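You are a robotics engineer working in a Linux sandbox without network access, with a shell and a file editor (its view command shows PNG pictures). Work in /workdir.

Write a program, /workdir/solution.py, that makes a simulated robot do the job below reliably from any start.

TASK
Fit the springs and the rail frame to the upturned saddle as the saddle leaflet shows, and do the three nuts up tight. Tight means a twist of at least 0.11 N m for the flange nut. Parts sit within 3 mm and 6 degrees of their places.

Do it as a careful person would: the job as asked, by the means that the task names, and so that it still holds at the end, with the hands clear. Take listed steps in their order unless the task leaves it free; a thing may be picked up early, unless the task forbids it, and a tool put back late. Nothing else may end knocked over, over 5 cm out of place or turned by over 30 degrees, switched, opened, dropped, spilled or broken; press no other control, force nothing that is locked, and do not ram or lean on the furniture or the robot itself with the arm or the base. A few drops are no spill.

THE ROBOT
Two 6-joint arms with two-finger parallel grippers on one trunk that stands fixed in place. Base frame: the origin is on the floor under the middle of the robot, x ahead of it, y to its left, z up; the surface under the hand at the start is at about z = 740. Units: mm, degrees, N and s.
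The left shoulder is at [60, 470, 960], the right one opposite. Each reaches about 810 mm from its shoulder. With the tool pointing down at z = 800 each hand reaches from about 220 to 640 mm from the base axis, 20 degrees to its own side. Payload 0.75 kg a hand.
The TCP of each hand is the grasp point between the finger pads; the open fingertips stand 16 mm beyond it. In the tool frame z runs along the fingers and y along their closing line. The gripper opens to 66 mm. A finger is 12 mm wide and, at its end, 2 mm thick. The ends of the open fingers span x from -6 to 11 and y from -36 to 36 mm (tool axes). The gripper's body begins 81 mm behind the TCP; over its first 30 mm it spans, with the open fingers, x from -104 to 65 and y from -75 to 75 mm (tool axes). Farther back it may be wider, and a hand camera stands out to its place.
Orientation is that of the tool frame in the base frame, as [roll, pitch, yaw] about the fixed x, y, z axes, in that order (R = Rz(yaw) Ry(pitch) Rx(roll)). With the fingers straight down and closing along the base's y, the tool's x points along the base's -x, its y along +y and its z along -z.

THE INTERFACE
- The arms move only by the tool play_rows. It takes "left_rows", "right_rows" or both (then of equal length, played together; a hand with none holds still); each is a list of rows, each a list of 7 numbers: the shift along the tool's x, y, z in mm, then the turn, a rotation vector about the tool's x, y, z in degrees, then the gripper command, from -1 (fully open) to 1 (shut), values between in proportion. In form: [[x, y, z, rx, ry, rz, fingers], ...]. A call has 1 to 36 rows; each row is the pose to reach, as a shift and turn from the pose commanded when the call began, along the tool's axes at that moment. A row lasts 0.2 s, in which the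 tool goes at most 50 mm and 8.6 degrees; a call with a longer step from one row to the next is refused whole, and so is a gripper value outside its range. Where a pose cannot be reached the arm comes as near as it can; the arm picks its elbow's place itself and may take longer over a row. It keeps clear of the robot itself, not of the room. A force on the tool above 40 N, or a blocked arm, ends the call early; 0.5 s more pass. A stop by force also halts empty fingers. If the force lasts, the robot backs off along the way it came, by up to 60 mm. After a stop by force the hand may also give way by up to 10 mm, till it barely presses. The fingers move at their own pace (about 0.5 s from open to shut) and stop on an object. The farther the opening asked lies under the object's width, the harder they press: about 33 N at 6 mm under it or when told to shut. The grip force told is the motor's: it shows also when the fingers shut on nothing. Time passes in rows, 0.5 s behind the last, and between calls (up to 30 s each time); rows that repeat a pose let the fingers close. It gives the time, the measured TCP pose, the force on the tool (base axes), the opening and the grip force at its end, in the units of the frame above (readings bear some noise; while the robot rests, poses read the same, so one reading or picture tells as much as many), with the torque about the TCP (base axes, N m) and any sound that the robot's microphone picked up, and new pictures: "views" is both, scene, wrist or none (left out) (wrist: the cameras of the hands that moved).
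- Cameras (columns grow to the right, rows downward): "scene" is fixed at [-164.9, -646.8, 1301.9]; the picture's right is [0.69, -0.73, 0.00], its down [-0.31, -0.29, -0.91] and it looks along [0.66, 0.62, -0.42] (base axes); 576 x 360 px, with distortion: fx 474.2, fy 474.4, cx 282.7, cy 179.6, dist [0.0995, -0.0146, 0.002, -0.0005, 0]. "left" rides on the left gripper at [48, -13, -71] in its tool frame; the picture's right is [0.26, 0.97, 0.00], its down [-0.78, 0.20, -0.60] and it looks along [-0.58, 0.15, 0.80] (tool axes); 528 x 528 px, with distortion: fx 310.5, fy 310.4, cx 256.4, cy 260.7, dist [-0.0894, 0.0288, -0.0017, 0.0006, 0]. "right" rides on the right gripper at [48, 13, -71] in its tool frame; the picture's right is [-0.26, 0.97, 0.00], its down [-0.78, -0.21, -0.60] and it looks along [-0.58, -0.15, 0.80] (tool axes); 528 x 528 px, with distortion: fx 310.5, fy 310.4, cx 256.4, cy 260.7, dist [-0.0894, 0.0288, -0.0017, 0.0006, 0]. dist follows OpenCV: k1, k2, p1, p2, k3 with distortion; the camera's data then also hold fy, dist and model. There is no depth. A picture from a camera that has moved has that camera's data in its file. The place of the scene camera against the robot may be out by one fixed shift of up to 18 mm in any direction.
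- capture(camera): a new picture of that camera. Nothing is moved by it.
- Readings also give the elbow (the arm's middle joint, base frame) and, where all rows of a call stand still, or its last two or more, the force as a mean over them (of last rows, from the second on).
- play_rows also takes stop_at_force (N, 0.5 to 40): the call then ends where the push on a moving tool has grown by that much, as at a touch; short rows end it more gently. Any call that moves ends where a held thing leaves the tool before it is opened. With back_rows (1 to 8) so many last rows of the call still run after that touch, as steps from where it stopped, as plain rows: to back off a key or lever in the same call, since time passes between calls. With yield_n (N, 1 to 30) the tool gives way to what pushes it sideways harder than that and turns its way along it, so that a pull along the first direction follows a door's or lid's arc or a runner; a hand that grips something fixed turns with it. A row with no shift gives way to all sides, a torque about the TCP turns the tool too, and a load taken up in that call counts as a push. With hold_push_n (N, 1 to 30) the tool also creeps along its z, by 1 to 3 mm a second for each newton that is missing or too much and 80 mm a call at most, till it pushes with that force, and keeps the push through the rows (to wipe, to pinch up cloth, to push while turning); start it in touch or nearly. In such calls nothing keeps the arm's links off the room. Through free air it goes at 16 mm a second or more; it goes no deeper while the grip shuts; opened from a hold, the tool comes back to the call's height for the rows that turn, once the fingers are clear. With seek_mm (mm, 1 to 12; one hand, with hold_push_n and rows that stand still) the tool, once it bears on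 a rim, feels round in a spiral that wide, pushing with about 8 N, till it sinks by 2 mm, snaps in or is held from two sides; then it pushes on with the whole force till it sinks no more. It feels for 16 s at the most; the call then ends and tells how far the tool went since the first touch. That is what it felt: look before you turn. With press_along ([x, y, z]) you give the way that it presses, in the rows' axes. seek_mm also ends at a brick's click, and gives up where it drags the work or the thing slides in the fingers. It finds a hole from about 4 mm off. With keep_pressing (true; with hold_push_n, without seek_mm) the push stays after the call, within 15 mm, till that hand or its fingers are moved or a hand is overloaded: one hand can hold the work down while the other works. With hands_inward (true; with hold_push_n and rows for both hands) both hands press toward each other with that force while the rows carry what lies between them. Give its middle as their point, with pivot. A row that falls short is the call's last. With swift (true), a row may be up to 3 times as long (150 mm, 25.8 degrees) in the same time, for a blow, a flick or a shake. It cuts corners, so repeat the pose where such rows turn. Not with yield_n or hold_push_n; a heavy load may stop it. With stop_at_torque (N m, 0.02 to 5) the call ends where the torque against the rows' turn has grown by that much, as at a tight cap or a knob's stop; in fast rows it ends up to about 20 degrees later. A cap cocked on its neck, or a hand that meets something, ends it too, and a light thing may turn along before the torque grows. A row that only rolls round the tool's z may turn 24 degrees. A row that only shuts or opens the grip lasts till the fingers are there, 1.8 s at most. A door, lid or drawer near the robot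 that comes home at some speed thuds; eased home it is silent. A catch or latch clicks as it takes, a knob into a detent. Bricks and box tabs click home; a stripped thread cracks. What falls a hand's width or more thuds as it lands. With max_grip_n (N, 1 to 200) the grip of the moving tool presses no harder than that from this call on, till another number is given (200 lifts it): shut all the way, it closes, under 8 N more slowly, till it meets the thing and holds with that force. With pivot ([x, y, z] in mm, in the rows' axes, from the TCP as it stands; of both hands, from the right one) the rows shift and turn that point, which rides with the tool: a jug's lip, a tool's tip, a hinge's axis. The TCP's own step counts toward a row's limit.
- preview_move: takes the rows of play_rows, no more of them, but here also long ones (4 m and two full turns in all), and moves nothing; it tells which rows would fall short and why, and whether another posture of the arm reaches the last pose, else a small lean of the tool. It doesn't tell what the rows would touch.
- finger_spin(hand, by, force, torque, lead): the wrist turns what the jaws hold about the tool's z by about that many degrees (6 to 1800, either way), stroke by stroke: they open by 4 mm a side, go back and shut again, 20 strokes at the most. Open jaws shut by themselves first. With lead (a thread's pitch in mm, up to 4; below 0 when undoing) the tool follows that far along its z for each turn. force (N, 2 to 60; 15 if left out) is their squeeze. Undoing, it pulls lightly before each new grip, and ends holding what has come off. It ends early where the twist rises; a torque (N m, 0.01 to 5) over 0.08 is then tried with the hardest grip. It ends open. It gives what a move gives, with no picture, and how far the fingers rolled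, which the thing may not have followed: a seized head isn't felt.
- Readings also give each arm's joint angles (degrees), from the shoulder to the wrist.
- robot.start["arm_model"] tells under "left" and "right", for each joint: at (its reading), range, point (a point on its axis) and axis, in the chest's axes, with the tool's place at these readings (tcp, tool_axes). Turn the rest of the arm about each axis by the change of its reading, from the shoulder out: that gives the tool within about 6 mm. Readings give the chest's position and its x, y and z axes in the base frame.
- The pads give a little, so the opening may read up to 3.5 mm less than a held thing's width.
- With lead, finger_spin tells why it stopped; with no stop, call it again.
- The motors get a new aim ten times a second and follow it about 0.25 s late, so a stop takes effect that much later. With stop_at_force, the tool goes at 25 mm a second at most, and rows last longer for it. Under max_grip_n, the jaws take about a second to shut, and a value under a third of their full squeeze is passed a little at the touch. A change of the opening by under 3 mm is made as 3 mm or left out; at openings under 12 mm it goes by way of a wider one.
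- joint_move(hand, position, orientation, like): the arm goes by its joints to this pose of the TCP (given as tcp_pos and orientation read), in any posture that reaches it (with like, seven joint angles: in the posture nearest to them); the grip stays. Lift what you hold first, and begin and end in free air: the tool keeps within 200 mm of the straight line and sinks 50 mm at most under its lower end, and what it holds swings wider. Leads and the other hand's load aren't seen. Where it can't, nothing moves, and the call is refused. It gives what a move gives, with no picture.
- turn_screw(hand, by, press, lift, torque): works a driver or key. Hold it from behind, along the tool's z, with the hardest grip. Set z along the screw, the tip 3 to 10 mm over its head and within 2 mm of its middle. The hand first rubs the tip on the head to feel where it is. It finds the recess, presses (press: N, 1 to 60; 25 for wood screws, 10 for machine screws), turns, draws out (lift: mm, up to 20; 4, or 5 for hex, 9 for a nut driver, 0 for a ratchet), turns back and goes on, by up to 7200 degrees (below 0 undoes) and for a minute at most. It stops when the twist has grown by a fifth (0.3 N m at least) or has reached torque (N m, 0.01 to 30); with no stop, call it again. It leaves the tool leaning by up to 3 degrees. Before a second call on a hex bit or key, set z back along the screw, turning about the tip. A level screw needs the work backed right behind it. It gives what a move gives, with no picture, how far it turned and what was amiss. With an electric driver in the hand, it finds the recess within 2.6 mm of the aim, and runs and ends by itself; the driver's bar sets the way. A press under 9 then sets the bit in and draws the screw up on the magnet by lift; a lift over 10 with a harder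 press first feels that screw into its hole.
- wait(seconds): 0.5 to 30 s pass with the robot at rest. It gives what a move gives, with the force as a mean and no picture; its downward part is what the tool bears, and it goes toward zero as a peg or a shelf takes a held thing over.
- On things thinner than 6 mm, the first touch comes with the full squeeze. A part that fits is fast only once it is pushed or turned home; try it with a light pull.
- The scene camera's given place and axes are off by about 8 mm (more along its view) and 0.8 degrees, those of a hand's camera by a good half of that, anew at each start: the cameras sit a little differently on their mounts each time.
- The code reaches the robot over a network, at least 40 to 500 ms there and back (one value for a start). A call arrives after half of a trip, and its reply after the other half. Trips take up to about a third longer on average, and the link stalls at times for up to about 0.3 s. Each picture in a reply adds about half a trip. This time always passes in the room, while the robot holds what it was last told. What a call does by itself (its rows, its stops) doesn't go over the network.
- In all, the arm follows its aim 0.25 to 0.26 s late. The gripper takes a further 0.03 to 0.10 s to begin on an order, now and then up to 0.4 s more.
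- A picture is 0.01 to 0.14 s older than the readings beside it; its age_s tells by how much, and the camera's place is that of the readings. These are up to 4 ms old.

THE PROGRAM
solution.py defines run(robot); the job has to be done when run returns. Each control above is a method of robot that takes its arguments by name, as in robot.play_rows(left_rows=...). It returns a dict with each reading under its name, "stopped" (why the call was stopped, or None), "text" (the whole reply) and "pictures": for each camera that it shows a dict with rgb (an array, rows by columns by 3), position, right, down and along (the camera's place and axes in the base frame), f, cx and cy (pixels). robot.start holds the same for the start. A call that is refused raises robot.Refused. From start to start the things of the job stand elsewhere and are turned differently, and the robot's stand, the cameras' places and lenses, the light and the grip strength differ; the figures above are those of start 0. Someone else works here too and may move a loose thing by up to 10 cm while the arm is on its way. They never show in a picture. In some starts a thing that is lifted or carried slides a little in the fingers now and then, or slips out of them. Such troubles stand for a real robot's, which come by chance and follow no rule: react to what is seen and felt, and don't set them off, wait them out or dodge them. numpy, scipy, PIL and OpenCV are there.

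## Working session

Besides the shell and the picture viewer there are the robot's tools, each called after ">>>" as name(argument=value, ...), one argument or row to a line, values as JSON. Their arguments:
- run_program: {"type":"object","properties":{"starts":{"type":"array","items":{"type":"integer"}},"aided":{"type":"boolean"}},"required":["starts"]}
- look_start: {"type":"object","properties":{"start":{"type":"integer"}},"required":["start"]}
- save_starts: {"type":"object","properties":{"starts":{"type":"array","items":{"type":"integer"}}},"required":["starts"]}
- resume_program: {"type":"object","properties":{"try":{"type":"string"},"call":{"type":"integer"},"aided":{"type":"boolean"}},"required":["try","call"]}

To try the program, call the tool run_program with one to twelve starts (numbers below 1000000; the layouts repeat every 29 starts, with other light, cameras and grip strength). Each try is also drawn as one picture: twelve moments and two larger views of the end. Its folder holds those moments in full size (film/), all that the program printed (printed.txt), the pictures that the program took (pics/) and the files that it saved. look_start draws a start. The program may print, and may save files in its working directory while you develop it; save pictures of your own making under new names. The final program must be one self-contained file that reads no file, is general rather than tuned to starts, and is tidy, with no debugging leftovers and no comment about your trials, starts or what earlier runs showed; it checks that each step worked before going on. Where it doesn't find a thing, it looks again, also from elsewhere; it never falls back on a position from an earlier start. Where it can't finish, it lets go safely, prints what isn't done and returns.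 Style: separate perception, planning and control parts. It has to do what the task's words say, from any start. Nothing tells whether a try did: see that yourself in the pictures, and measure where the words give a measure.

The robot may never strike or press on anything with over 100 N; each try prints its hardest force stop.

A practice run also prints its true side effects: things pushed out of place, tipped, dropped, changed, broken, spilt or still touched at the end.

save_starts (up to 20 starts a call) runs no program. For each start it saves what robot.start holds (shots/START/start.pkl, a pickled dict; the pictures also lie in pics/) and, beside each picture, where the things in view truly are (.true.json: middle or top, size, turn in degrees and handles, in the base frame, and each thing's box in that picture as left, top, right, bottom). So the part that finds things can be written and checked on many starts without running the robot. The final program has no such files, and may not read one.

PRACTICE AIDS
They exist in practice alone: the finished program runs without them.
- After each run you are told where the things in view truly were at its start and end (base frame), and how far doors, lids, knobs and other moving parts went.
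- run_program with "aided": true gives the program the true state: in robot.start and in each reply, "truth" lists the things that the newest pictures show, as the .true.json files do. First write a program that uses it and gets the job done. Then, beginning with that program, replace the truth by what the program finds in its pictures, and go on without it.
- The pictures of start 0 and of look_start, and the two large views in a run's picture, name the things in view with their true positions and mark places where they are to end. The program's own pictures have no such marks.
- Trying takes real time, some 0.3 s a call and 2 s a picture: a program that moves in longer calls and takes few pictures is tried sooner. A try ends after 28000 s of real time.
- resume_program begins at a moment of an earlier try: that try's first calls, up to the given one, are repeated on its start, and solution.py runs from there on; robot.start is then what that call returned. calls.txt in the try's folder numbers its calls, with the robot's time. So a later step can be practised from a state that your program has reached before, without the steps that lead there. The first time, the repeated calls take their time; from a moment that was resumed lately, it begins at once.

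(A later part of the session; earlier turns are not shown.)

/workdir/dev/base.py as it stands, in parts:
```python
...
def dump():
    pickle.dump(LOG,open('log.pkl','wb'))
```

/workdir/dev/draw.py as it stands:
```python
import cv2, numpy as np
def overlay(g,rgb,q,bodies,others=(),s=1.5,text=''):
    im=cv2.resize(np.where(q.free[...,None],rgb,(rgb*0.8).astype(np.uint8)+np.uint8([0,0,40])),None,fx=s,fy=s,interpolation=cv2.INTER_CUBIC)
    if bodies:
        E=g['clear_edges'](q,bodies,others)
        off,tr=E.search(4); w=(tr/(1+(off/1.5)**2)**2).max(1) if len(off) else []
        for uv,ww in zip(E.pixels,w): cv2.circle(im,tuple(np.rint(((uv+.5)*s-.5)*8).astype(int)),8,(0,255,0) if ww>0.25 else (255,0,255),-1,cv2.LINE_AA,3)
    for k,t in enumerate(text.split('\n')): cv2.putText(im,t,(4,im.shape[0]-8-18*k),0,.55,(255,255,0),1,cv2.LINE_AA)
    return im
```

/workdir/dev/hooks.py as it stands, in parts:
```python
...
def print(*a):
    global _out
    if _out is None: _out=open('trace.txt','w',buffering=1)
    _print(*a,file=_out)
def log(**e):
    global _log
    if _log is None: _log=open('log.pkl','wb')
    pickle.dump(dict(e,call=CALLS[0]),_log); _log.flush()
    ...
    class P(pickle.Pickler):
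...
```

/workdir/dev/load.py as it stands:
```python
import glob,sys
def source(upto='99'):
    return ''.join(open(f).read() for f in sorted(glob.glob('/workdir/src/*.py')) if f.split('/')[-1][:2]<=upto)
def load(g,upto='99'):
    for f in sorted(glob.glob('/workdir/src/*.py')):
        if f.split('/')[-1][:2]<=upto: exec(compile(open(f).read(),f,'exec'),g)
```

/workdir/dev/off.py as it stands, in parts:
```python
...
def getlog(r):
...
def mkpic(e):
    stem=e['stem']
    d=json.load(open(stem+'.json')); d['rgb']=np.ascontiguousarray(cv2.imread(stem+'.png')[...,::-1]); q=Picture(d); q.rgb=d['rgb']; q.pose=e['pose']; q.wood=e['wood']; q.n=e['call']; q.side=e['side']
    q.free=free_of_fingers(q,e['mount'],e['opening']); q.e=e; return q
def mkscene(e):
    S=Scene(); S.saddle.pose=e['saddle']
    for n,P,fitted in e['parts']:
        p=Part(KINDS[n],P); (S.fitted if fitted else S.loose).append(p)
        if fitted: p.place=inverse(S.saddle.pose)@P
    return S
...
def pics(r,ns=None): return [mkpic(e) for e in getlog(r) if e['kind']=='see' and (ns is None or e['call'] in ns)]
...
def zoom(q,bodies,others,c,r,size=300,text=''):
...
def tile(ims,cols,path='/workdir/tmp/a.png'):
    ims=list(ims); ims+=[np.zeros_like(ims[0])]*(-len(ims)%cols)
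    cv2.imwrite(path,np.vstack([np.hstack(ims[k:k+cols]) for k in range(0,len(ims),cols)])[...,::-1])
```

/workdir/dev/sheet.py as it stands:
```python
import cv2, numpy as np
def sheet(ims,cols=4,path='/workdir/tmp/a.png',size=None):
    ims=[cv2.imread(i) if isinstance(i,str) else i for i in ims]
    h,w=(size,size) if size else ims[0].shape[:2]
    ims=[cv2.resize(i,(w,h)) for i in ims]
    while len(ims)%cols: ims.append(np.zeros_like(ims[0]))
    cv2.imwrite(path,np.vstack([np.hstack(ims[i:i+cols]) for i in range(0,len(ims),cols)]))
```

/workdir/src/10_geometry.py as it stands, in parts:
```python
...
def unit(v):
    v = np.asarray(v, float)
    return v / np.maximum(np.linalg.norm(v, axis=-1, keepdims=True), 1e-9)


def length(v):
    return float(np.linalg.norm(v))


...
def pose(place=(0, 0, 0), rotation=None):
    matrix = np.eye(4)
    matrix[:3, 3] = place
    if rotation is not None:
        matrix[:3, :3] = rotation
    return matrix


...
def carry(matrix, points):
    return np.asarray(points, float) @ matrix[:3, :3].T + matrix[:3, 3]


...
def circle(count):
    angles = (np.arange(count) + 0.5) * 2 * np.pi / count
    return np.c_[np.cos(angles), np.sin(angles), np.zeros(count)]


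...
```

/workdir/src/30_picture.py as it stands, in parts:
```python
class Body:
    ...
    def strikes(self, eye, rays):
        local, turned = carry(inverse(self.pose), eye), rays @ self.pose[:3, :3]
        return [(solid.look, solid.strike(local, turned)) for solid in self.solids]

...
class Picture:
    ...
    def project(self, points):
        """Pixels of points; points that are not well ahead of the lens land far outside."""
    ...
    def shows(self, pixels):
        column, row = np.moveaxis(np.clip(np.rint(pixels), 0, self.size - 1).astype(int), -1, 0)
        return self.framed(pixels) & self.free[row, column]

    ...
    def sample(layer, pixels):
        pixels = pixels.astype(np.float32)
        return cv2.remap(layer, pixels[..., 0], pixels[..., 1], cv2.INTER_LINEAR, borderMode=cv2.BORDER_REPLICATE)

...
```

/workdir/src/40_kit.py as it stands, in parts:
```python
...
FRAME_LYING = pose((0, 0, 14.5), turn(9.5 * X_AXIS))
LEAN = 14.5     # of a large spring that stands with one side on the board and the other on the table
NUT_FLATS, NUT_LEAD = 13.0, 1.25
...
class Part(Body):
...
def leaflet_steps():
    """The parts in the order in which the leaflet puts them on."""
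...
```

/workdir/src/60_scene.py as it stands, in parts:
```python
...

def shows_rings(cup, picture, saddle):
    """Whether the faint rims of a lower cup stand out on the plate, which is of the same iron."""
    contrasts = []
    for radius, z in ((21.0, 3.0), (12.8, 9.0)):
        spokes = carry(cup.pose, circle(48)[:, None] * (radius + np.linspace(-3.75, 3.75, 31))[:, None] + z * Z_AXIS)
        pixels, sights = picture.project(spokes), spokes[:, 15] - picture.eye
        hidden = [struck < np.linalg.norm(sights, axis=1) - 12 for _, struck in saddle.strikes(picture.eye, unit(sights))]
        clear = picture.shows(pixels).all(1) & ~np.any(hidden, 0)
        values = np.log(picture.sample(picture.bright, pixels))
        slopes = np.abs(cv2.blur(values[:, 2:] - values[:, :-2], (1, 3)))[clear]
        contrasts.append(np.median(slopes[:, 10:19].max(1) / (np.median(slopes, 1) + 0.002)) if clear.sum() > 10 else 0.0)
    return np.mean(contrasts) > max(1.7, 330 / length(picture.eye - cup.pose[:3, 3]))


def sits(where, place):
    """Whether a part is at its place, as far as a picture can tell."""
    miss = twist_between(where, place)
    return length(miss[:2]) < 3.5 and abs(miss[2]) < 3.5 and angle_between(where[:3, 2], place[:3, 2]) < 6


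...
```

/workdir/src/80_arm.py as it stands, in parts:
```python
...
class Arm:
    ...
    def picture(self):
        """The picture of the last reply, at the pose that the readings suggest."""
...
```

View /workdir/runs/047_start261/film.png

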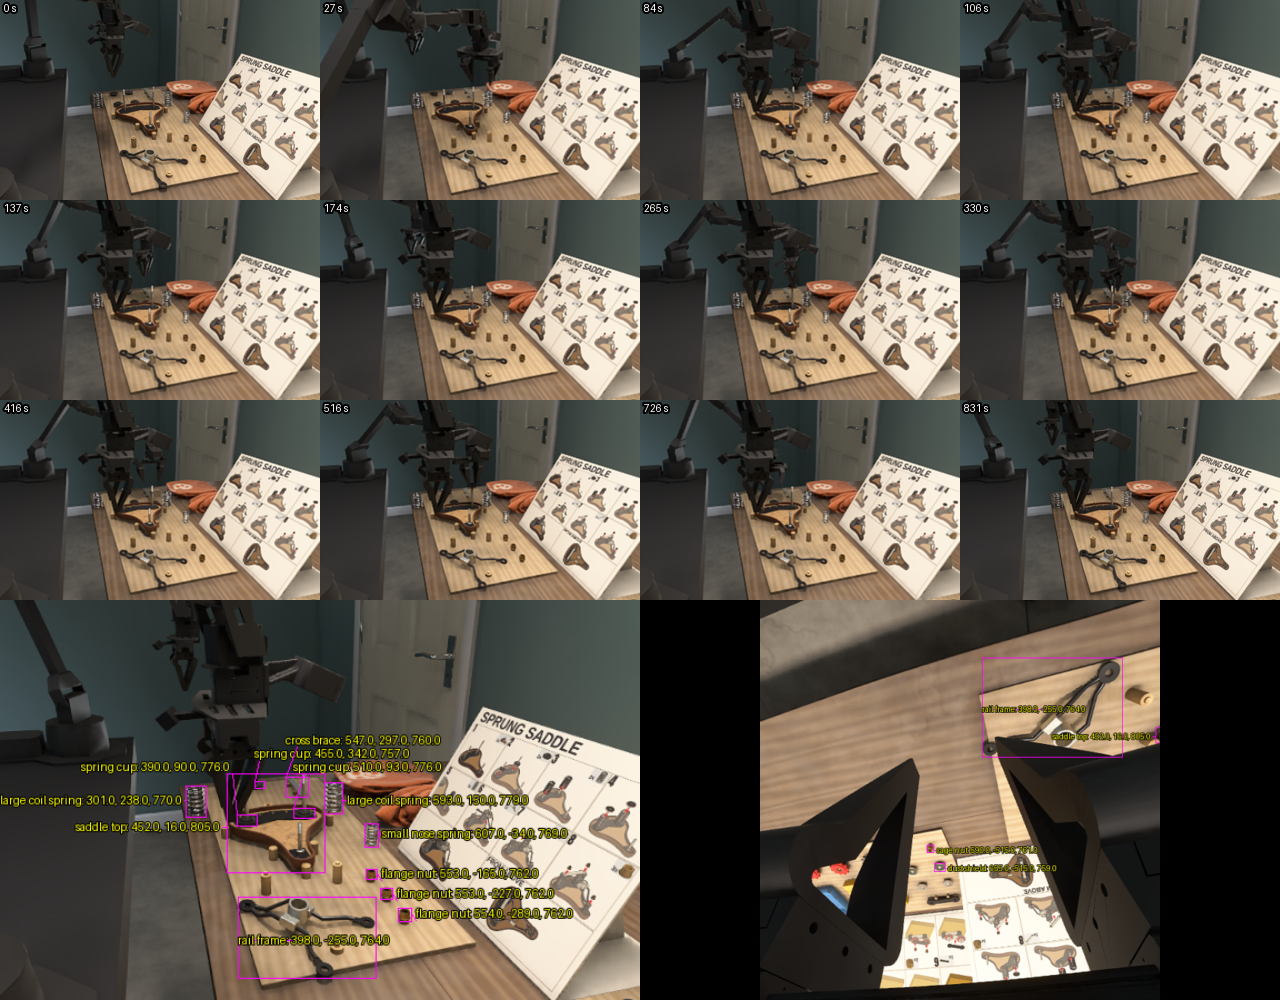

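```bash
cd /workdir && cat dev/t_ring.py; cat dev/base.py | head -60; cat src/80_arm.py
```

```text
from off import *
# polar unwrap of brightness on horizontal planes, to read radii/heights
def rings(q,P,items,size=700,r=28):
    c=carry(P,(0,0,4)); d=length(q.eye-c); u=q.project(c); s=size/(2*310*r/d)
    M=np.array([[s,0,size/2-s*u[0]],[0,s,size/2-s*u[1]]]); im=cv2.warpAffine(np.clip(q.rgb*1.5,0,255).astype(np.uint8),M,(size,size),flags=cv2.INTER_CUBIC)
    for rad,z in items:
        for p in q.project(carry(P,circle(48)*rad+z*Z_AXIS)): cv2.circle(im,tuple(np.rint(M@np.r_[p,1]*8).astype(int)),9,(0,255,0),-1,cv2.LINE_AA,3)
    return im
Ps=pics('008',(10,11))
sheet([rings(q,pose((-95,190,8)),[(21,0),(21,3),(14.3,3),(12.5,9),(4.5,9)]) for q in Ps],'/workdir/tmp/a.png',cols=2)
import numpy as np, cv2, pickle, time, os, sys
from scipy.spatial.transform import Rotation as Rot

def rpy(a): return Rot.from_euler('xyz', a, degrees=True).as_matrix()
def rv(v): return Rot.from_rotvec(v, degrees=True).as_matrix()
def torv(R): return Rot.from_matrix(R).as_rotvec(degrees=True)
DOWN = np.diag([-1., 1., -1.])
def Rz(a): return rv([0,0,a])
def Ry(a): return rv([0,a,0])
def Rx(a): return rv([a,0,0])
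LOG=[]
class Arm:
    def __init__(s, robot, side):
        s.robot=robot; s.side=side; s.grip=-1
        s.take(robot.start); s.cp=s.p.copy(); s.cR=s.R.copy()
    def take(s, r):
        s.r=r; s.p=np.array(r[s.side+'_tcp_pos'],float); s.R=rpy(r[s.side+'_orientation'])
    def rows(s,p,R,grip,step=40,ang=7,hold=0):
        d=s.cR.T@(np.array(p,float)-s.cp); w=torv(s.cR.T@R)
        n=int(max(1,np.ceil(np.linalg.norm(d)/step),np.ceil(np.linalg.norm(w)/ang)))
        rows=[list(d*k/n)+list(w*k/n)+[grip] for k in range(1,n+1)]
        return rows+[rows[-1]]*hold
    def go(s,p=None,R=None,grip=None,step=40,ang=7,hold=0,**kw):
        p=s.cp if p is None else np.array(p,float); R=s.cR if R is None else R
        if grip is not None: s.grip=grip
        rows=s.rows(p,R,s.grip,step,ang,hold)
        r=s.robot.play_rows(**{s.side+'_rows':[[float(x) for x in q] for q in rows]},**kw)
        s.take(r); s.cp=p.copy(); s.cR=R.copy()
        print(f"{s.side} t={r['time']:.1f} cmd {np.round(p,1)} err {np.round(s.p-p,1)} rot {np.round(torv(s.R@R.T),1)} F {r[s.side+'_force']} T {r[s.side+'_torque']} op {r[s.side+'_opening']} gf {r[s.side+'_grasp_force']} stop {r['stopped']}")
        LOG.append(r)
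        return r
    def snap(s,tag=''):
        r=s.robot.capture(camera=s.side); r['tag']=tag; LOG.append(r); return r
def dump():
    pickle.dump(LOG,open('log.pkl','wb'))
# ======================================================================================
# Control: one arm
# ======================================================================================


class Setback(Exception):
    """A step did not go as planned."""


def grip_for(opening):
    return float(np.clip(1 - 2 * opening / FULL_OPENING, -1, 1))


class Lag:
    """How far each joint stays behind its aim: by its sag, and by its friction while it moves."""

    SPREAD, SCATTER, MOST = 0.15, 0.2, 0.6

    def __init__(self):
        self.bias, self.doubt = np.zeros(6), np.full(6, self.SPREAD ** 2)
        self.borne, self.astray = np.zeros(6), False

    def sag(self, joints):
        upper, hand = np.cos(np.radians([joints[1], joints[1] + joints[2] + joints[4]]))
        return self.bias - self.borne + (0, -0.4 - 1.1 * upper, -0.37, 0, -0.33 * hand, 0)

    @staticmethod
    def friction(joints):
        return np.array([0.1, 0.4 + 0.5 * np.cos(np.radians(joints[1])), 0.33, 0.09, 0.17, 0.07])

    def moved(self, change):
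        """What was learnt holds near one posture only."""
        kept = np.exp(-length(change[:5]) / 80)
        self.bias, self.doubt = kept * self.bias, kept ** 2 * self.doubt + (1 - kept ** 2) * self.SPREAD ** 2

    def learn(self, aim, joints, heading):
        surprise, friction = aim - joints - self.sag(joints), self.friction(joints)
        surprise -= np.where(heading != 0, heading * friction, np.clip(surprise, -friction - 0.2, friction + 0.2))
        gain = self.doubt / (self.doubt + self.SCATTER ** 2)
        self.bias = np.clip(self.bias + gain * np.clip(surprise, -0.8, 0.8), -self.MOST, self.MOST)
        self.doubt = np.where(heading != 0, 1 - gain, 1) * self.doubt + 0.05 ** 2

    def taken_over(self, joints):
        """After a stop the robot takes the measured pose for its aim, and bears the sag by itself."""
        self.borne, self.astray = self.borne + self.sag(joints), True


class Arm:
    """Moves an arm to true poses on the board, in spite of its friction and its false readings."""

    def __init__(self, robot, side, scene):
        self.robot, self.side, self.scene = robot, side, scene
        self.linkage, self.hand = Linkage(robot.start, side), HANDS[side]
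        self.mount, self.finger_views, self.wood = MOUNTS[side], [], 0.4
        self.errors, self.oriented = ArmErrors(self.linkage, self.mount, np.eye(4)), False
        self.joints = self.linkage.solve(read_pose(robot.start, side))
        self.lag, self.grip, self.held, self.hold = Lag(), -1.0, None, None
        self.aim = self.joints + self.lag.sag(self.joints)
        self._read(robot.start)

    # ---- poses

    @property
    def tool(self):
        return self.tool_for(self.joints)

    @property
    def tip(self):
        return carry(self.tool, FINGERTIP)

    @property
    def shoulder(self):
        return carry(self.errors.base, self.linkage.shoulder)

    @property
    def twist(self):
        """The torque against a clockwise turn of the hand, in N m."""
        return -float(np.dot(self.reply[self.side + "_torque"], self.linkage.tool(self.joints)[:3, 2]))

    def tool_for(self, joints):
        return self.errors.camera(joints) @ inverse(self.mount)

    def joints_for(self, tool):
        return self.errors.joints_for(tool @ self.mount)

    # ---- calls

    def _call(self, control, **arguments):
        try:
            self._read(getattr(self.robot, control)(**arguments))
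        except self.robot.Refused as refusal:
            raise Setback(f"the {self.side} arm refused a move: {refusal}") from None

    def _read(self, reply):
        joints = self.linkage.solve(read_pose(reply, self.side))
        self.errors.moved(joints - self.joints)
        self.reply, self.joints = reply, joints
        self.opening = float(reply[self.side + "_opening"])

    def _play(self, aims, **options):
        """Sends joint aims as rows. Tells whether all were played."""
        origin = inverse(self.linkage.tool(self.aim))
        steps = [origin @ self.linkage.tool(aim) for aim in aims]
        rows = [[*map(float, step[:3, 3]), *map(float, rotvec_of(step)), self.grip] for step in steps]
        self._call("play_rows", **{self.side + "_rows": rows}, **options)
        whole = not self.reply["stopped"] and "out of reach" not in self.reply["text"]
        self.aim = np.array(aims[-1])
        if not whole:
            self.aim = self.joints.copy()
            self.lag.taken_over(self.joints)
        return whole

    def jump(self, tool):
        """Goes by the joints through free air; after that the motors' aim is known exactly."""
        joints = self.joints_for(tool)
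        aim = joints + Lag().sag(joints)
        target = self.linkage.tool(aim)
        angles = Rotation.from_matrix(target[:3, :3]).as_euler("xyz", degrees=True)
        self._call("joint_move", hand=self.side, position=target[:3, 3].tolist(), orientation=angles.tolist(),
                   like=[float(angle) for angle in self.reply[self.side + "_joint angles"]])
        self.lag, self.aim = Lag(), aim

    def follow(self, path, step=30.0, swing_step=6.2, opening=None, look=False, learn=True, **options):
        """Follows joint angles, leading each joint by its friction, and then lets the friction go slack.

        The fingers go to `opening` first. Tells whether the arm got to the end.
        """
        rows = paced(self.linkage, path, step, swing_step)
        self.lag.moved(rows[-1] - self.joints)
        heading, mark, aims = np.zeros(6), self.joints, []
        if opening is not None:
            self.grip, aims = grip_for(opening), [self.aim]
        aims += self._giving_in()
        for joints in rows:
            moving = np.abs(joints - mark) > 0.04
            heading, mark = np.where(moving, np.sign(joints - mark), heading), np.where(moving, joints, mark)
            aims.append(joints + self.lag.sag(joints) + heading * self.lag.friction(joints))
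        arrival = aims[-1]
        aims += [arrival, arrival, rows[-1] + self.lag.sag(rows[-1])]
        pieces = np.array_split(aims, 1 + (len(aims) - 1) // 36)
        for piece in pieces:
            views = {"views": "wrist"} if look and piece is pieces[-1] else {}
            if not self._play(piece, **views, **options):
                return False
        if learn:
            self.lag.learn(arrival, self.joints, heading)
        return True

    def _giving_in(self):
        """Aims that lead back to where the arm is, if something has held it far from its aim."""
        slack = self.joints + self.lag.sag(self.joints)
        apart = twist_between(self.linkage.tool(self.aim), self.linkage.tool(slack))
        return list(paced(self.linkage, [self.aim, slack], 30.0, 6.0)) if length(apart / (25, 25, 25, 4, 4, 4)) > 1 else []

    def _proceed(self, path, options):
        if not self.follow(path, **options):
            raise Setback(f"the {self.side} arm was stopped on its way ({self.reply['stopped'] or 'out of reach'})")
        return self.see() if options.get("look") else None

    def go(self, tool, **options):
        """Goes along a straight line."""
        path = straight_path(self, self.tool, tool)
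        if np.abs(path[-1] - path[0]).max() > 100:
            raise Setback(f"the {self.side} arm would have to swing round close to the work")
        return self._proceed(path, options)

    def travel(self, tool, margin=20.0, **options):
        """Goes to a pose over whatever is in the way."""
        path = way_over(self, tool, self.scene.obstacles(), margin)
        picture = self._proceed(path, options)
        if length((self.tool - self.tool_for(path[-1]))[:3, 3]) > 25:
            raise Setback(f"something holds the {self.side} arm back")
        return picture

    def rise(self, height, look=False):
        """Goes up into free air, and there regains a known aim if that was lost."""
        astray = self.lag.astray
        picture = self.go(within_reach(self, raised(self.tool, height)), step=12, learn=False, look=look and not astray)
        if astray:
            self.jump(self.tool)
        return self.look() if look and astray else picture

    def _joint_slopes(self, point):
        """For each joint, how far a point of the hand shifts per degree, and the joint's axis."""
        _, points, axes = self.linkage.chain(self.joints + self.errors.offset)
        points, axes = carry(self.errors.base, points), axes @ self.errors.base[:3, :3].T
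        return np.radians(np.cross(axes, point - points)), axes

    def _move_joints(self, change, **options):
        return self._proceed([self.joints, self.joints + change], {"look": True, "learn": False, **options})

    def nudge(self, point, shift, twist=0.0):
        """Shifts a point of the hand a little sideways by the wrist alone, whose friction is least."""
        shifts, axes = self._joint_slopes(point)
        change = np.linalg.lstsq(np.c_[shifts[3:, :2], axes[3:, 2]].T, np.r_[shift[:2], twist], rcond=None)[0]
        return self._move_joints(np.r_[0, 0, 0, np.clip(change, -3, 3)])

    def dip_way(self, point):
        """Where a point of the hand goes for each mm of a dip."""
        shift = self._joint_slopes(point)[0][1]
        return shift / -shift[2]

    def dip(self, point, depth):
        """Lowers a point of the hand by the shoulder alone, so that it keeps to one arc however the joint sticks."""
        return self._move_joints(np.eye(6)[1] * depth / -self._joint_slopes(point)[0][1, 2], step=3)

    def turn_on(self, change):
        """Moves the joints' aim on by a change, whatever holds them back."""
        return self._play([self.aim + change] * 2)

    def set_opening(self, opening):
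        self.grip = grip_for(opening)
        self._play([self.aim])

    # ---- seeing

    def picture(self):
        """The picture of the last reply, at the pose that the readings suggest."""
        picture = Picture(self.reply["pictures"][self.side])
        if self.opening > 60 and self.held is None and len(self.finger_views) < 6:
            self.finger_views.append((copy.copy(picture), self.opening))
            self.mount = fit_mount(self.side, self.finger_views)
        picture.pose = self.errors.camera(self.joints)
        picture.free = free_of_fingers(picture, self.mount, self.opening)
        return picture

    def see(self):
        """The picture of the last reply, placed by what it shows of the board."""
        picture, errors = self.picture(), self.errors
        fit = self.scene.locate_camera(picture, errors.spread(self.joints), self._held_before)
        if fit.count > 150 and fit.share < 0.36:
            errors = errors.doubting_base(10, 3)
            fit = self.scene.locate_camera(picture, errors.spread(self.joints), self._held_before)
            if fit.share < 0.45:
                self.oriented = False
                raise Setback("the board is not where it was")
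        if fit.share >= 0.36 and fit.support > 25:
            self.errors, picture.pose = errors, fit.pose
            errors.learn(self.joints, fit)
            self.scene.follow_saddle(fit)
        self.scene.judge_wood(picture, self.wood)
        self.wood = picture.wood
        return picture

    def _held_before(self, camera):
        return [self.held.at(camera @ inverse(self.mount) @ self.hold)] if self.held else []

    def look(self, place=True):
        self._play([self.aim], views="wrist")
        return self.see() if place else None

    def find_board(self):
        """Looks for the saddle in the last picture, with no knowledge of where the board is."""
        picture, best = self.picture(), None
        picture.pose = self.linkage.tool(self.joints) @ self.mount
        for _, saddle in saddle_guesses(picture):
            errors = ArmErrors(self.linkage, self.mount, self.scene.saddle.pose @ inverse(saddle)).doubting_base(10, 5)
            picture.pose = errors.camera(self.joints)
            fit = self.scene.locate_camera(picture, errors.spread(self.joints))
            if fit.share > 0.52 and fit.support > (best[0].support if best else 160):
                best = fit, errors
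        if best:
            self.errors, self.oriented = best[1], True
            self.errors.learn(self.joints, best[0])
```

```bash
cd /workdir && cat dev/off.py; ls runs | sed 's/_start.*//' | sort | uniq -c | tr '\n' ' '; cat dev/t_seat3.py | head -40; nproc
```

```text
import sys,time,pickle,json,glob; sys.path.insert(0,'/workdir/dev')
import load; load.load(globals(),'99')
from draw import overlay
from sheet import sheet
from hooks import f
np.set_printoptions(precision=2,suppress=True,linewidth=200)
KINDS={k.name:k for k in (LOWER_CUP,UPPER_CUP,LARGE_SPRING,NOSE_SPRING,FRAME,BRACE,NUT)}
def rundir(r): return sorted(glob.glob(f'/workdir/runs/{r}*'))[-1] if '_' not in r else '/workdir/runs/%s_start%s'%tuple(r.split('_'))
def getlog(r):
    d=rundir(r); fh=open(d+'/log.pkl','rb'); out=[]
    while True:
        try: out.append(pickle.load(fh))
        except Exception: break
    calls=[e['call'] for e in out if e['kind']=='call' and e['args'].get('views')]
    files=sorted(glob.glob(d+'/pics/*t.png'),key=lambda p:int(p.split('/')[-1].split('_')[0]))[-len(calls):]
    M=dict(zip(calls,files))
    for e in out: e['stem']=M.get(e['call'],'')[:-4]
    return out
def mkpic(e):
    stem=e['stem']
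    d=json.load(open(stem+'.json')); d['rgb']=np.ascontiguousarray(cv2.imread(stem+'.png')[...,::-1]); q=Picture(d); q.rgb=d['rgb']; q.pose=e['pose']; q.wood=e['wood']; q.n=e['call']; q.side=e['side']
    q.free=free_of_fingers(q,e['mount'],e['opening']); q.e=e; return q
def mkscene(e):
    S=Scene(); S.saddle.pose=e['saddle']
    for n,P,fitted in e['parts']:
        p=Part(KINDS[n],P); (S.fitted if fitted else S.loose).append(p)
        if fitted: p.place=inverse(S.saddle.pose)@P
    return S
def heldof(e): return [Part(KINDS[e['held']],e['pose']@inverse(e['mount'])@e['hold'])] if e['held'] else []
def pics(r,ns=None): return [mkpic(e) for e in getlog(r) if e['kind']=='see' and (ns is None or e['call'] in ns)]
def truth(k):
    T={}
    for fn in glob.glob(f'/workdir/shots/{k%29}/pics/*.true.json'):
        for t in json.load(open(fn))['things']: T[(t['name'],tuple(t['centre']))]=t
    B=[np.array(c) for n,c in T if n=='saddle board'][0]; B[2]=749
    return [(n,np.array(c)-B,t.get('yaw'),t.get('tilt')) for (n,c),t in T.items()]
def zoom(q,bodies,others,c,r,size=300,text=''):
    d=length(q.eye-c); u=q.project(np.array(c,float)); s=size/(2*310*r/d)
    M=np.array([[s,0,size/2-s*u[0]],[0,s,size/2-s*u[1]]]); im=cv2.warpAffine(q.rgb,M,(size,size),flags=cv2.INTER_CUBIC)
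    if bodies:
        E=clear_edges(q,bodies,others); off,tr=E.search(4)
        for k in range(len(off)):
            w=tr[k]/(1+(off[k]/1.5)**2)**2; p=M@np.r_[E.pixels[k],1]
            cv2.circle(im,tuple(np.rint(p*8).astype(int)),10,(0,255,0) if w.max()>.25 else (255,0,255),-1,cv2.LINE_AA,3)
            if tr[k,0]>0.3: cv2.line(im,tuple(np.rint(p*8).astype(int)),tuple(np.rint(M@np.r_[E.pixels[k]+off[k,0]*E.across[k],1]*8).astype(int)),(255,0,0),1,cv2.LINE_AA,3)
    cv2.putText(im,f'{q.n} d{d:.0f} {text}',(3,14),0,.45,(255,255,0),1,cv2.LINE_AA); return im
def tile(ims,cols,path='/workdir/tmp/a.png'):
    ims=list(ims); ims+=[np.zeros_like(ims[0])]*(-len(ims)%cols)
    cv2.imwrite(path,np.vstack([np.hstack(ims[k:k+cols]) for k in range(0,len(ims),cols)])[...,::-1])
      1 003       1 004       1 005       1 006       4 007       1 008       1 009       1 010       2 011       2 012       2 013       1 014       1 015       1 016       1 017       1 018       1 019       6 020       1 021       8 022      12 023      12 024      12 025       2 026      12 027       8 028      12 029       6 030       6 031       6 032      12 033      12 034      12 035       1 036       1 037       1 038       1 039      12 040       2 041       1 042       1 043       4 044       8 045      12 046      12 047 from off import *
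steps=leaflet_steps()
R={}
for r in ('020_0','020_3','020_7','020_14','020_21'):
    L=getlog(r); S=[e for e in L if e['kind']=='see']
    for e in S:
        if e['held']: continue
        sc=mkscene(e); n=len(sc.fitted); q=None
        for k,st in enumerate(steps):
            if k<2 or k not in (n-1,n,n+1) or (n==12): continue
            if k==n+1 and (steps[n].kind is not st.kind and st.kind is not NOSE_SPRING): continue
            part=Part(st.kind,sc.saddle.pose@st.place); d=length(e['pose'][:3,3]-carry(part.pose,(0,0,st.kind.height)))
            if d>215: continue
            q=q or mkpic(e)
            if k<n: part=sc.fitted[k]; part.pose=sc.saddle.pose@st.place
            px=q.project(carry(part.pose,st.kind.inside)); ok=q.shows(px)
            if ok.mean()<.5: continue
            ft=sc.refit(part,[q],1.5,3.0,3.0,20.0 if st.kind is NUT else 1.0)
            px=q.project(carry(ft.pose,st.kind.inside)); ok=q.shows(px)
            ev=np.mean(q.sample(evidence_layer(q,st.kind.evidence),px[ok][None]))
            t=twist_between(part.pose,ft.pose)
            R.setdefault((st.kind.name,k<n),[]).append(f'{ft.share:.2f}/{ev:.2f}/d{d:.0f}/z{t[2]:.0f}')
for k in sorted(R): print(k,' '.join(sorted(R[k])))
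2
```

```bash
cd /workdir && cat > dev/t_ring2.py <<'E'
from off import *
import re
steps=leaflet_steps()
src=open('/workdir/src/60_scene.py').read()
i=src.index('def shows_rings'); j=src.index('def sits')
exec(src[i:j].replace('def shows_rings','def ring_score').replace('return np.mean(contrasts) > max(1.7, 330 / length(picture.eye - cup.pose[:3, 3]))','return contrasts, max(1.7, 330 / length(picture.eye - cup.pose[:3, 3]))'))
R={0:[],1:[]}
for d in sorted(glob.glob('/workdir/runs/046_start*')+glob.glob('/workdir/runs/045_start*')):
    r=d.split('/')[-1].replace('start','')
    L=getlog(r); S=[e for e in L if e['kind']=='see']
    for e in S:
        if e['held']: continue
        sc=mkscene(e); n=len(sc.fitted); q=None
        if n>2: break
        for k in (0,1):
            st=steps[k]; part=Part(st.kind,sc.saddle.pose@st.place); dist=length(e['pose'][:3,3]-part.pose[:3,3])
            if dist>260 or not e['stem']: continue
            if k==n and dist<150: continue
            q=q or mkpic(e)
            if not q.shows(q.project(part.pose[:3,3][None]))[0]: continue
            c,th=ring_score(part,q,sc.saddle)
            R[int(k<n)].append((np.mean(c)/th,c[0],c[1],dist,r,e['call'],k))
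for k in R:
    a=sorted(R[k],reverse=True); print(k,len(a),'over',sum(x[0]>1 for x in a))
    for x in (a[:25] if k==0 else a[::4]): print('  %.2f %.2f %.2f d%.0f %s c%d k%d'%x)
E
cd dev && time python3 t_ring2.py
```

```text
0 59 over 6
  1.11 2.12 1.95 d180 046_255 c16 k0
  1.10 2.07 1.87 d185 046_258 c50 k0
  1.06 1.96 1.65 d197 046_257 c165 k1
  1.04 1.76 1.79 d197 046_257 c115 k1
  1.03 1.75 1.76 d200 046_257 c78 k1
  1.01 2.52 1.52 d165 046_258 c54 k0
  0.98 1.73 1.92 d178 046_258 c45 k0
  0.96 1.77 1.49 d221 045_252 c74 k1
  0.96 1.66 1.96 d175 046_275 c57 k1
  0.95 1.71 1.54 d194 046_257 c137 k0
  0.94 1.91 1.28 d251 046_261 c15 k0
  0.94 1.64 1.69 d186 046_257 c85 k0
  0.92 1.79 1.35 d254 046_255 c27 k0
  0.91 1.70 1.41 d223 046_257 c116 k0
  0.91 1.20 1.89 d212 046_257 c118 k0
  0.91 1.66 1.43 d223 046_257 c79 k0
  0.88 1.52 1.49 d220 045_254 c19 k0
  0.88 1.89 1.10 d247 046_257 c39 k0
  0.87 1.63 1.35 d231 046_255 c28 k0
  0.87 1.43 1.54 d257 046_257 c73 k0
  0.86 1.52 1.39 d220 046_254 c19 k0
  0.85 1.44 1.45 d245 046_257 c113 k0
  0.84 1.47 1.40 d247 046_257 c77 k0
  0.84 1.47 1.39 d247 046_258 c16 k0
  0.84 1.42 1.43 d208 046_258 c55 k0
1 81 over 74
  4.47 13.33 4.48 d166 045_275 c66 k0
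  3.09 7.96 2.53 d218 045_254 c80 k0
  2.66 6.82 2.21 d223 046_257 c166 k0
  2.25 5.32 2.78 d184 045_258 c144 k0
  1.99 3.76 4.26 d163 045_257 c167 k0
  1.84 3.96 3.92 d154 045_257 c185 k0
  1.68 3.92 1.77 d238 045_258 c122 k0
  1.61 2.46 3.00 d257 045_275 c64 k0
  1.52 3.01 2.16 d227 045_275 c84 k0
  1.41 3.17 1.71 d191 045_258 c135 k0
  1.32 2.26 2.25 d242 046_259 c57 k0
  1.28 2.39 1.97 d244 045_256 c37 k0
  1.26 2.50 1.79 d235 045_275 c124 k0
  1.20 1.96 2.11 d227 046_256 c52 k0
  1.15 1.94 1.98 d212 045_257 c120 k0
  1.10 2.38 1.35 d241 045_258 c163 k0
  1.07 1.84 1.79 d238 045_252 c146 k0
  1.05 1.74 1.84 d235 045_254 c148 k0
  1.04 1.93 1.59 d239 045_254 c146 k0
  0.98 2.57 1.89 d145 045_252 c145 k0
  0.88 2.01 2.21 d138 045_257 c198 k0
real	0m15.298s
user	0m26.558s
sys	0m2.756s
```

```bash
cd /workdir/dev && cat > t_ring3.py <<'E'
from off import *
steps=leaflet_steps()
items=[('046_255',16,0),('046_258',50,0),('046_257',165,1),('046_257',115,1),('046_258',54,0),('046_275',57,1),('045_252',145,0),('045_257',198,0),('045_254',146,0),('045_257',120,0),('045_258',135,0),('045_257',167,0)]
ims=[]
for r,c,k in items:
    q=pics(r,(c,))[0]; sc=mkscene(q.e); P=sc.saddle.pose@steps[k].place
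    im=zoom(q,[],[],P[:3,3]+(0,0,4),36,400,r); ims.append(np.clip(im*1.6,0,255).astype(np.uint8))
tile(ims,4)
E
python3 t_ring3.py
```

```text
(no output)
```

View /workdir/tmp/a.png

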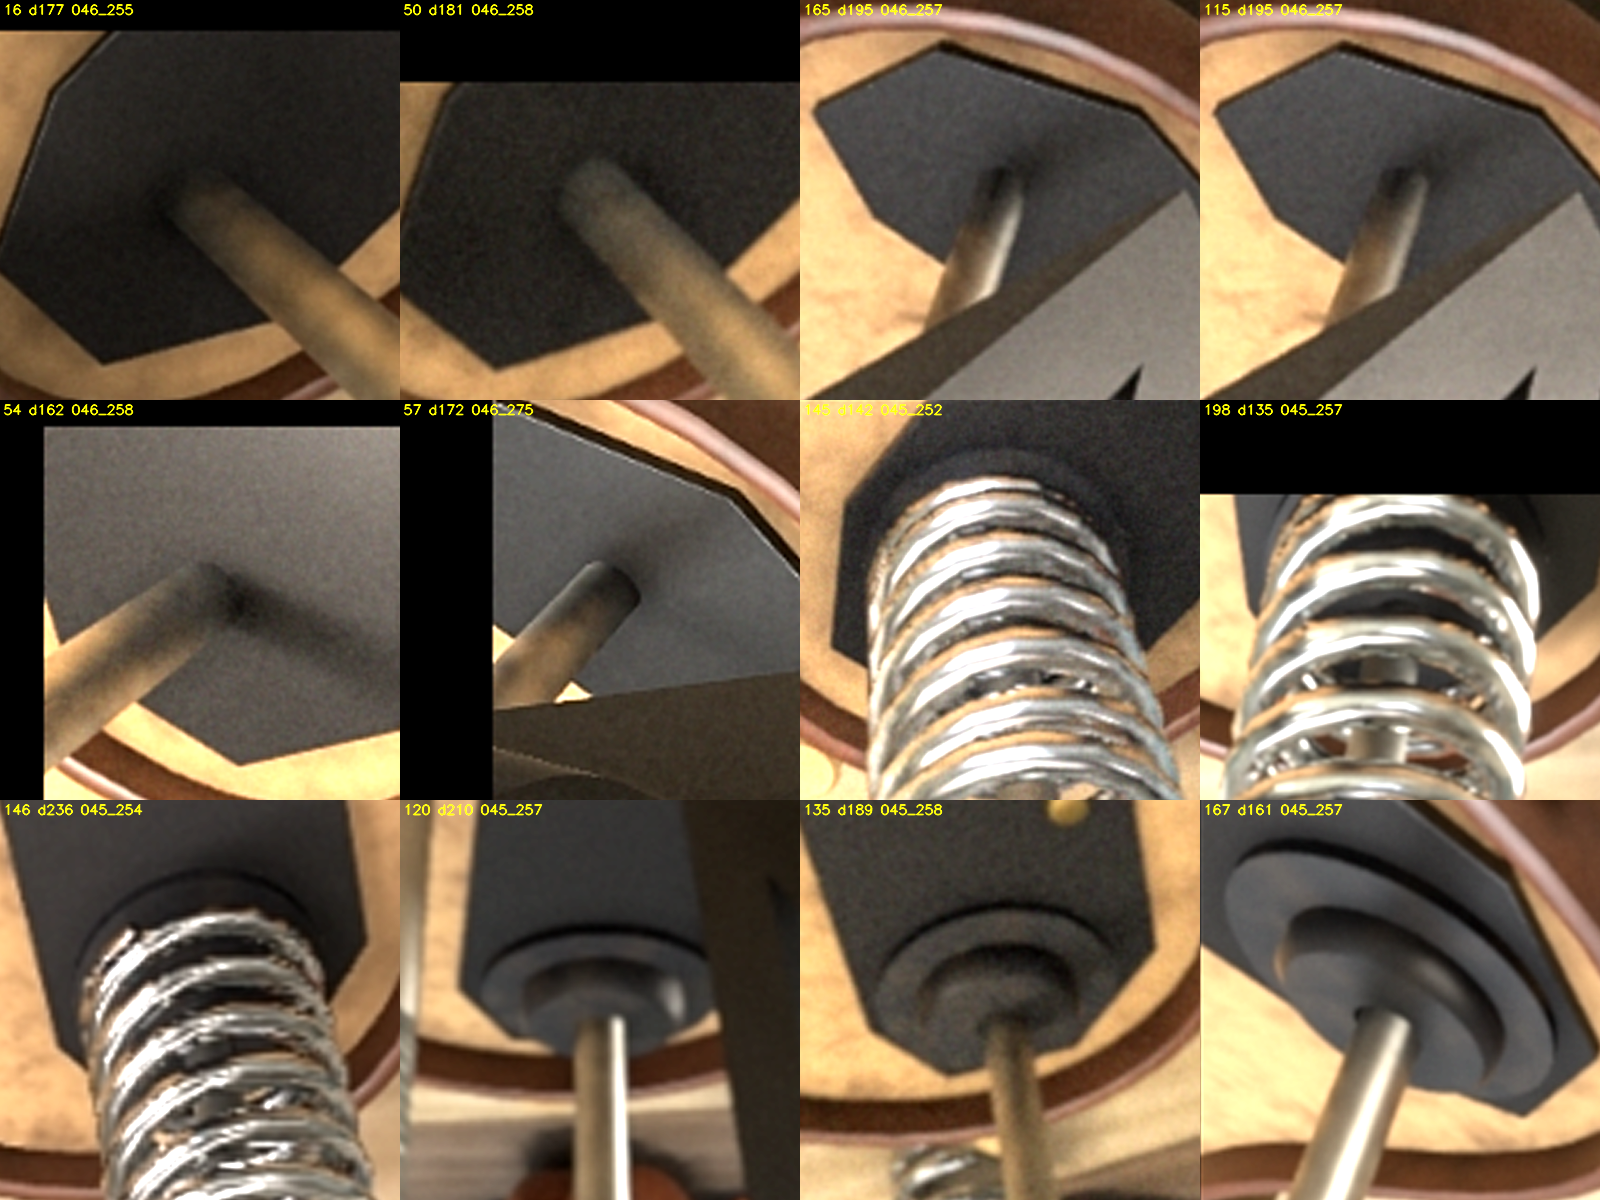

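```bash
cd /workdir/dev && ls ../runs/*/log.pkl | sed 's/.*runs.//; s/_start.*//' | sort | uniq -c | tr '\n' ' ' && cat > t_ring4.py <<'E'
from off import *
steps=leaflet_steps(); D=[]
for d in sorted(glob.glob('/workdir/runs/0[234]*_start*/log.pkl')):
    r=d.split('/')[-2].replace('start','')
    if r[:3] in ('047','044') or r[:3]<'022': continue
    try: L=getlog(r)
    except Exception as x: continue
    S=[e for e in L if e['kind']=='see' and 'parts' in e]
    if not S or S[0]['call']>8: continue
    for i,e in enumerate(S):
        sc=mkscene(e); n=len(sc.fitted); q=None
        if n>2: break
        if e['held'] or not e['stem']: continue
        nxt=len(mkscene(S[i+1]).fitted) if i+1<len(S) else n
        for k in (0,1):
            st=steps[k]; part=Part(st.kind,sc.saddle.pose@st.place); dist=length(e['pose'][:3,3]-part.pose[:3,3])
            if dist>240: continue
            lab=int(k<n)
            if k==n and nxt>n: lab=2
            elif k==n and i and S[i-1]['held'] and dist<150: continue
            if n==2 and k==0 and any(x['held']=='large spring' for x in S[:i]): continue
            if n==2 and k==1 and 0: continue
            q=q or mkpic(e)
            if not q.shows(q.project(part.pose[:3,3][None]))[0]: continue
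            rings=[]
            for radius,z in ((21.0,3.0),(12.8,9.0)):
                spokes=carry(part.pose,circle(48)[:,None]*(radius+np.linspace(-3.75,3.75,31))[:,None]+z*Z_AXIS)
                px,sights=q.project(spokes),spokes[:,15]-q.eye
                hidden=[struck<np.linalg.norm(sights,axis=1)-12 for _,struck in sc.saddle.strikes(q.eye,unit(sights))]
                clear=q.shows(px).all(1)&~np.any(hidden,0)
                rings.append((np.log(q.sample(q.bright,px)),clear,q.sample(q.warm,px)-q.wood))
            D.append(dict(r=r,c=e['call'],k=k,lab=lab,dist=dist,rings=rings))
pickle.dump(D,open('/workdir/tmp/rings.pkl','wb')); print(len(D),[sum(x['lab']==l for x in D) for l in range(3)])
E
time python3 t_ring4.py
```

```text
      1 004       1 005       1 006       4 007       1 008       1 009       1 010       2 011       2 013       1 014       1 015       1 016       6 020       8 022      12 023      12 024      12 025      12 027       8 028      12 029       6 030       6 031       6 032      12 033       1 036       1 037       1 038       1 039       2 041       4 044       8 045      12 046      12 047 847 [412, 254, 181]
real	1m36.335s
user	2m47.814s
sys	0m11.811s
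```

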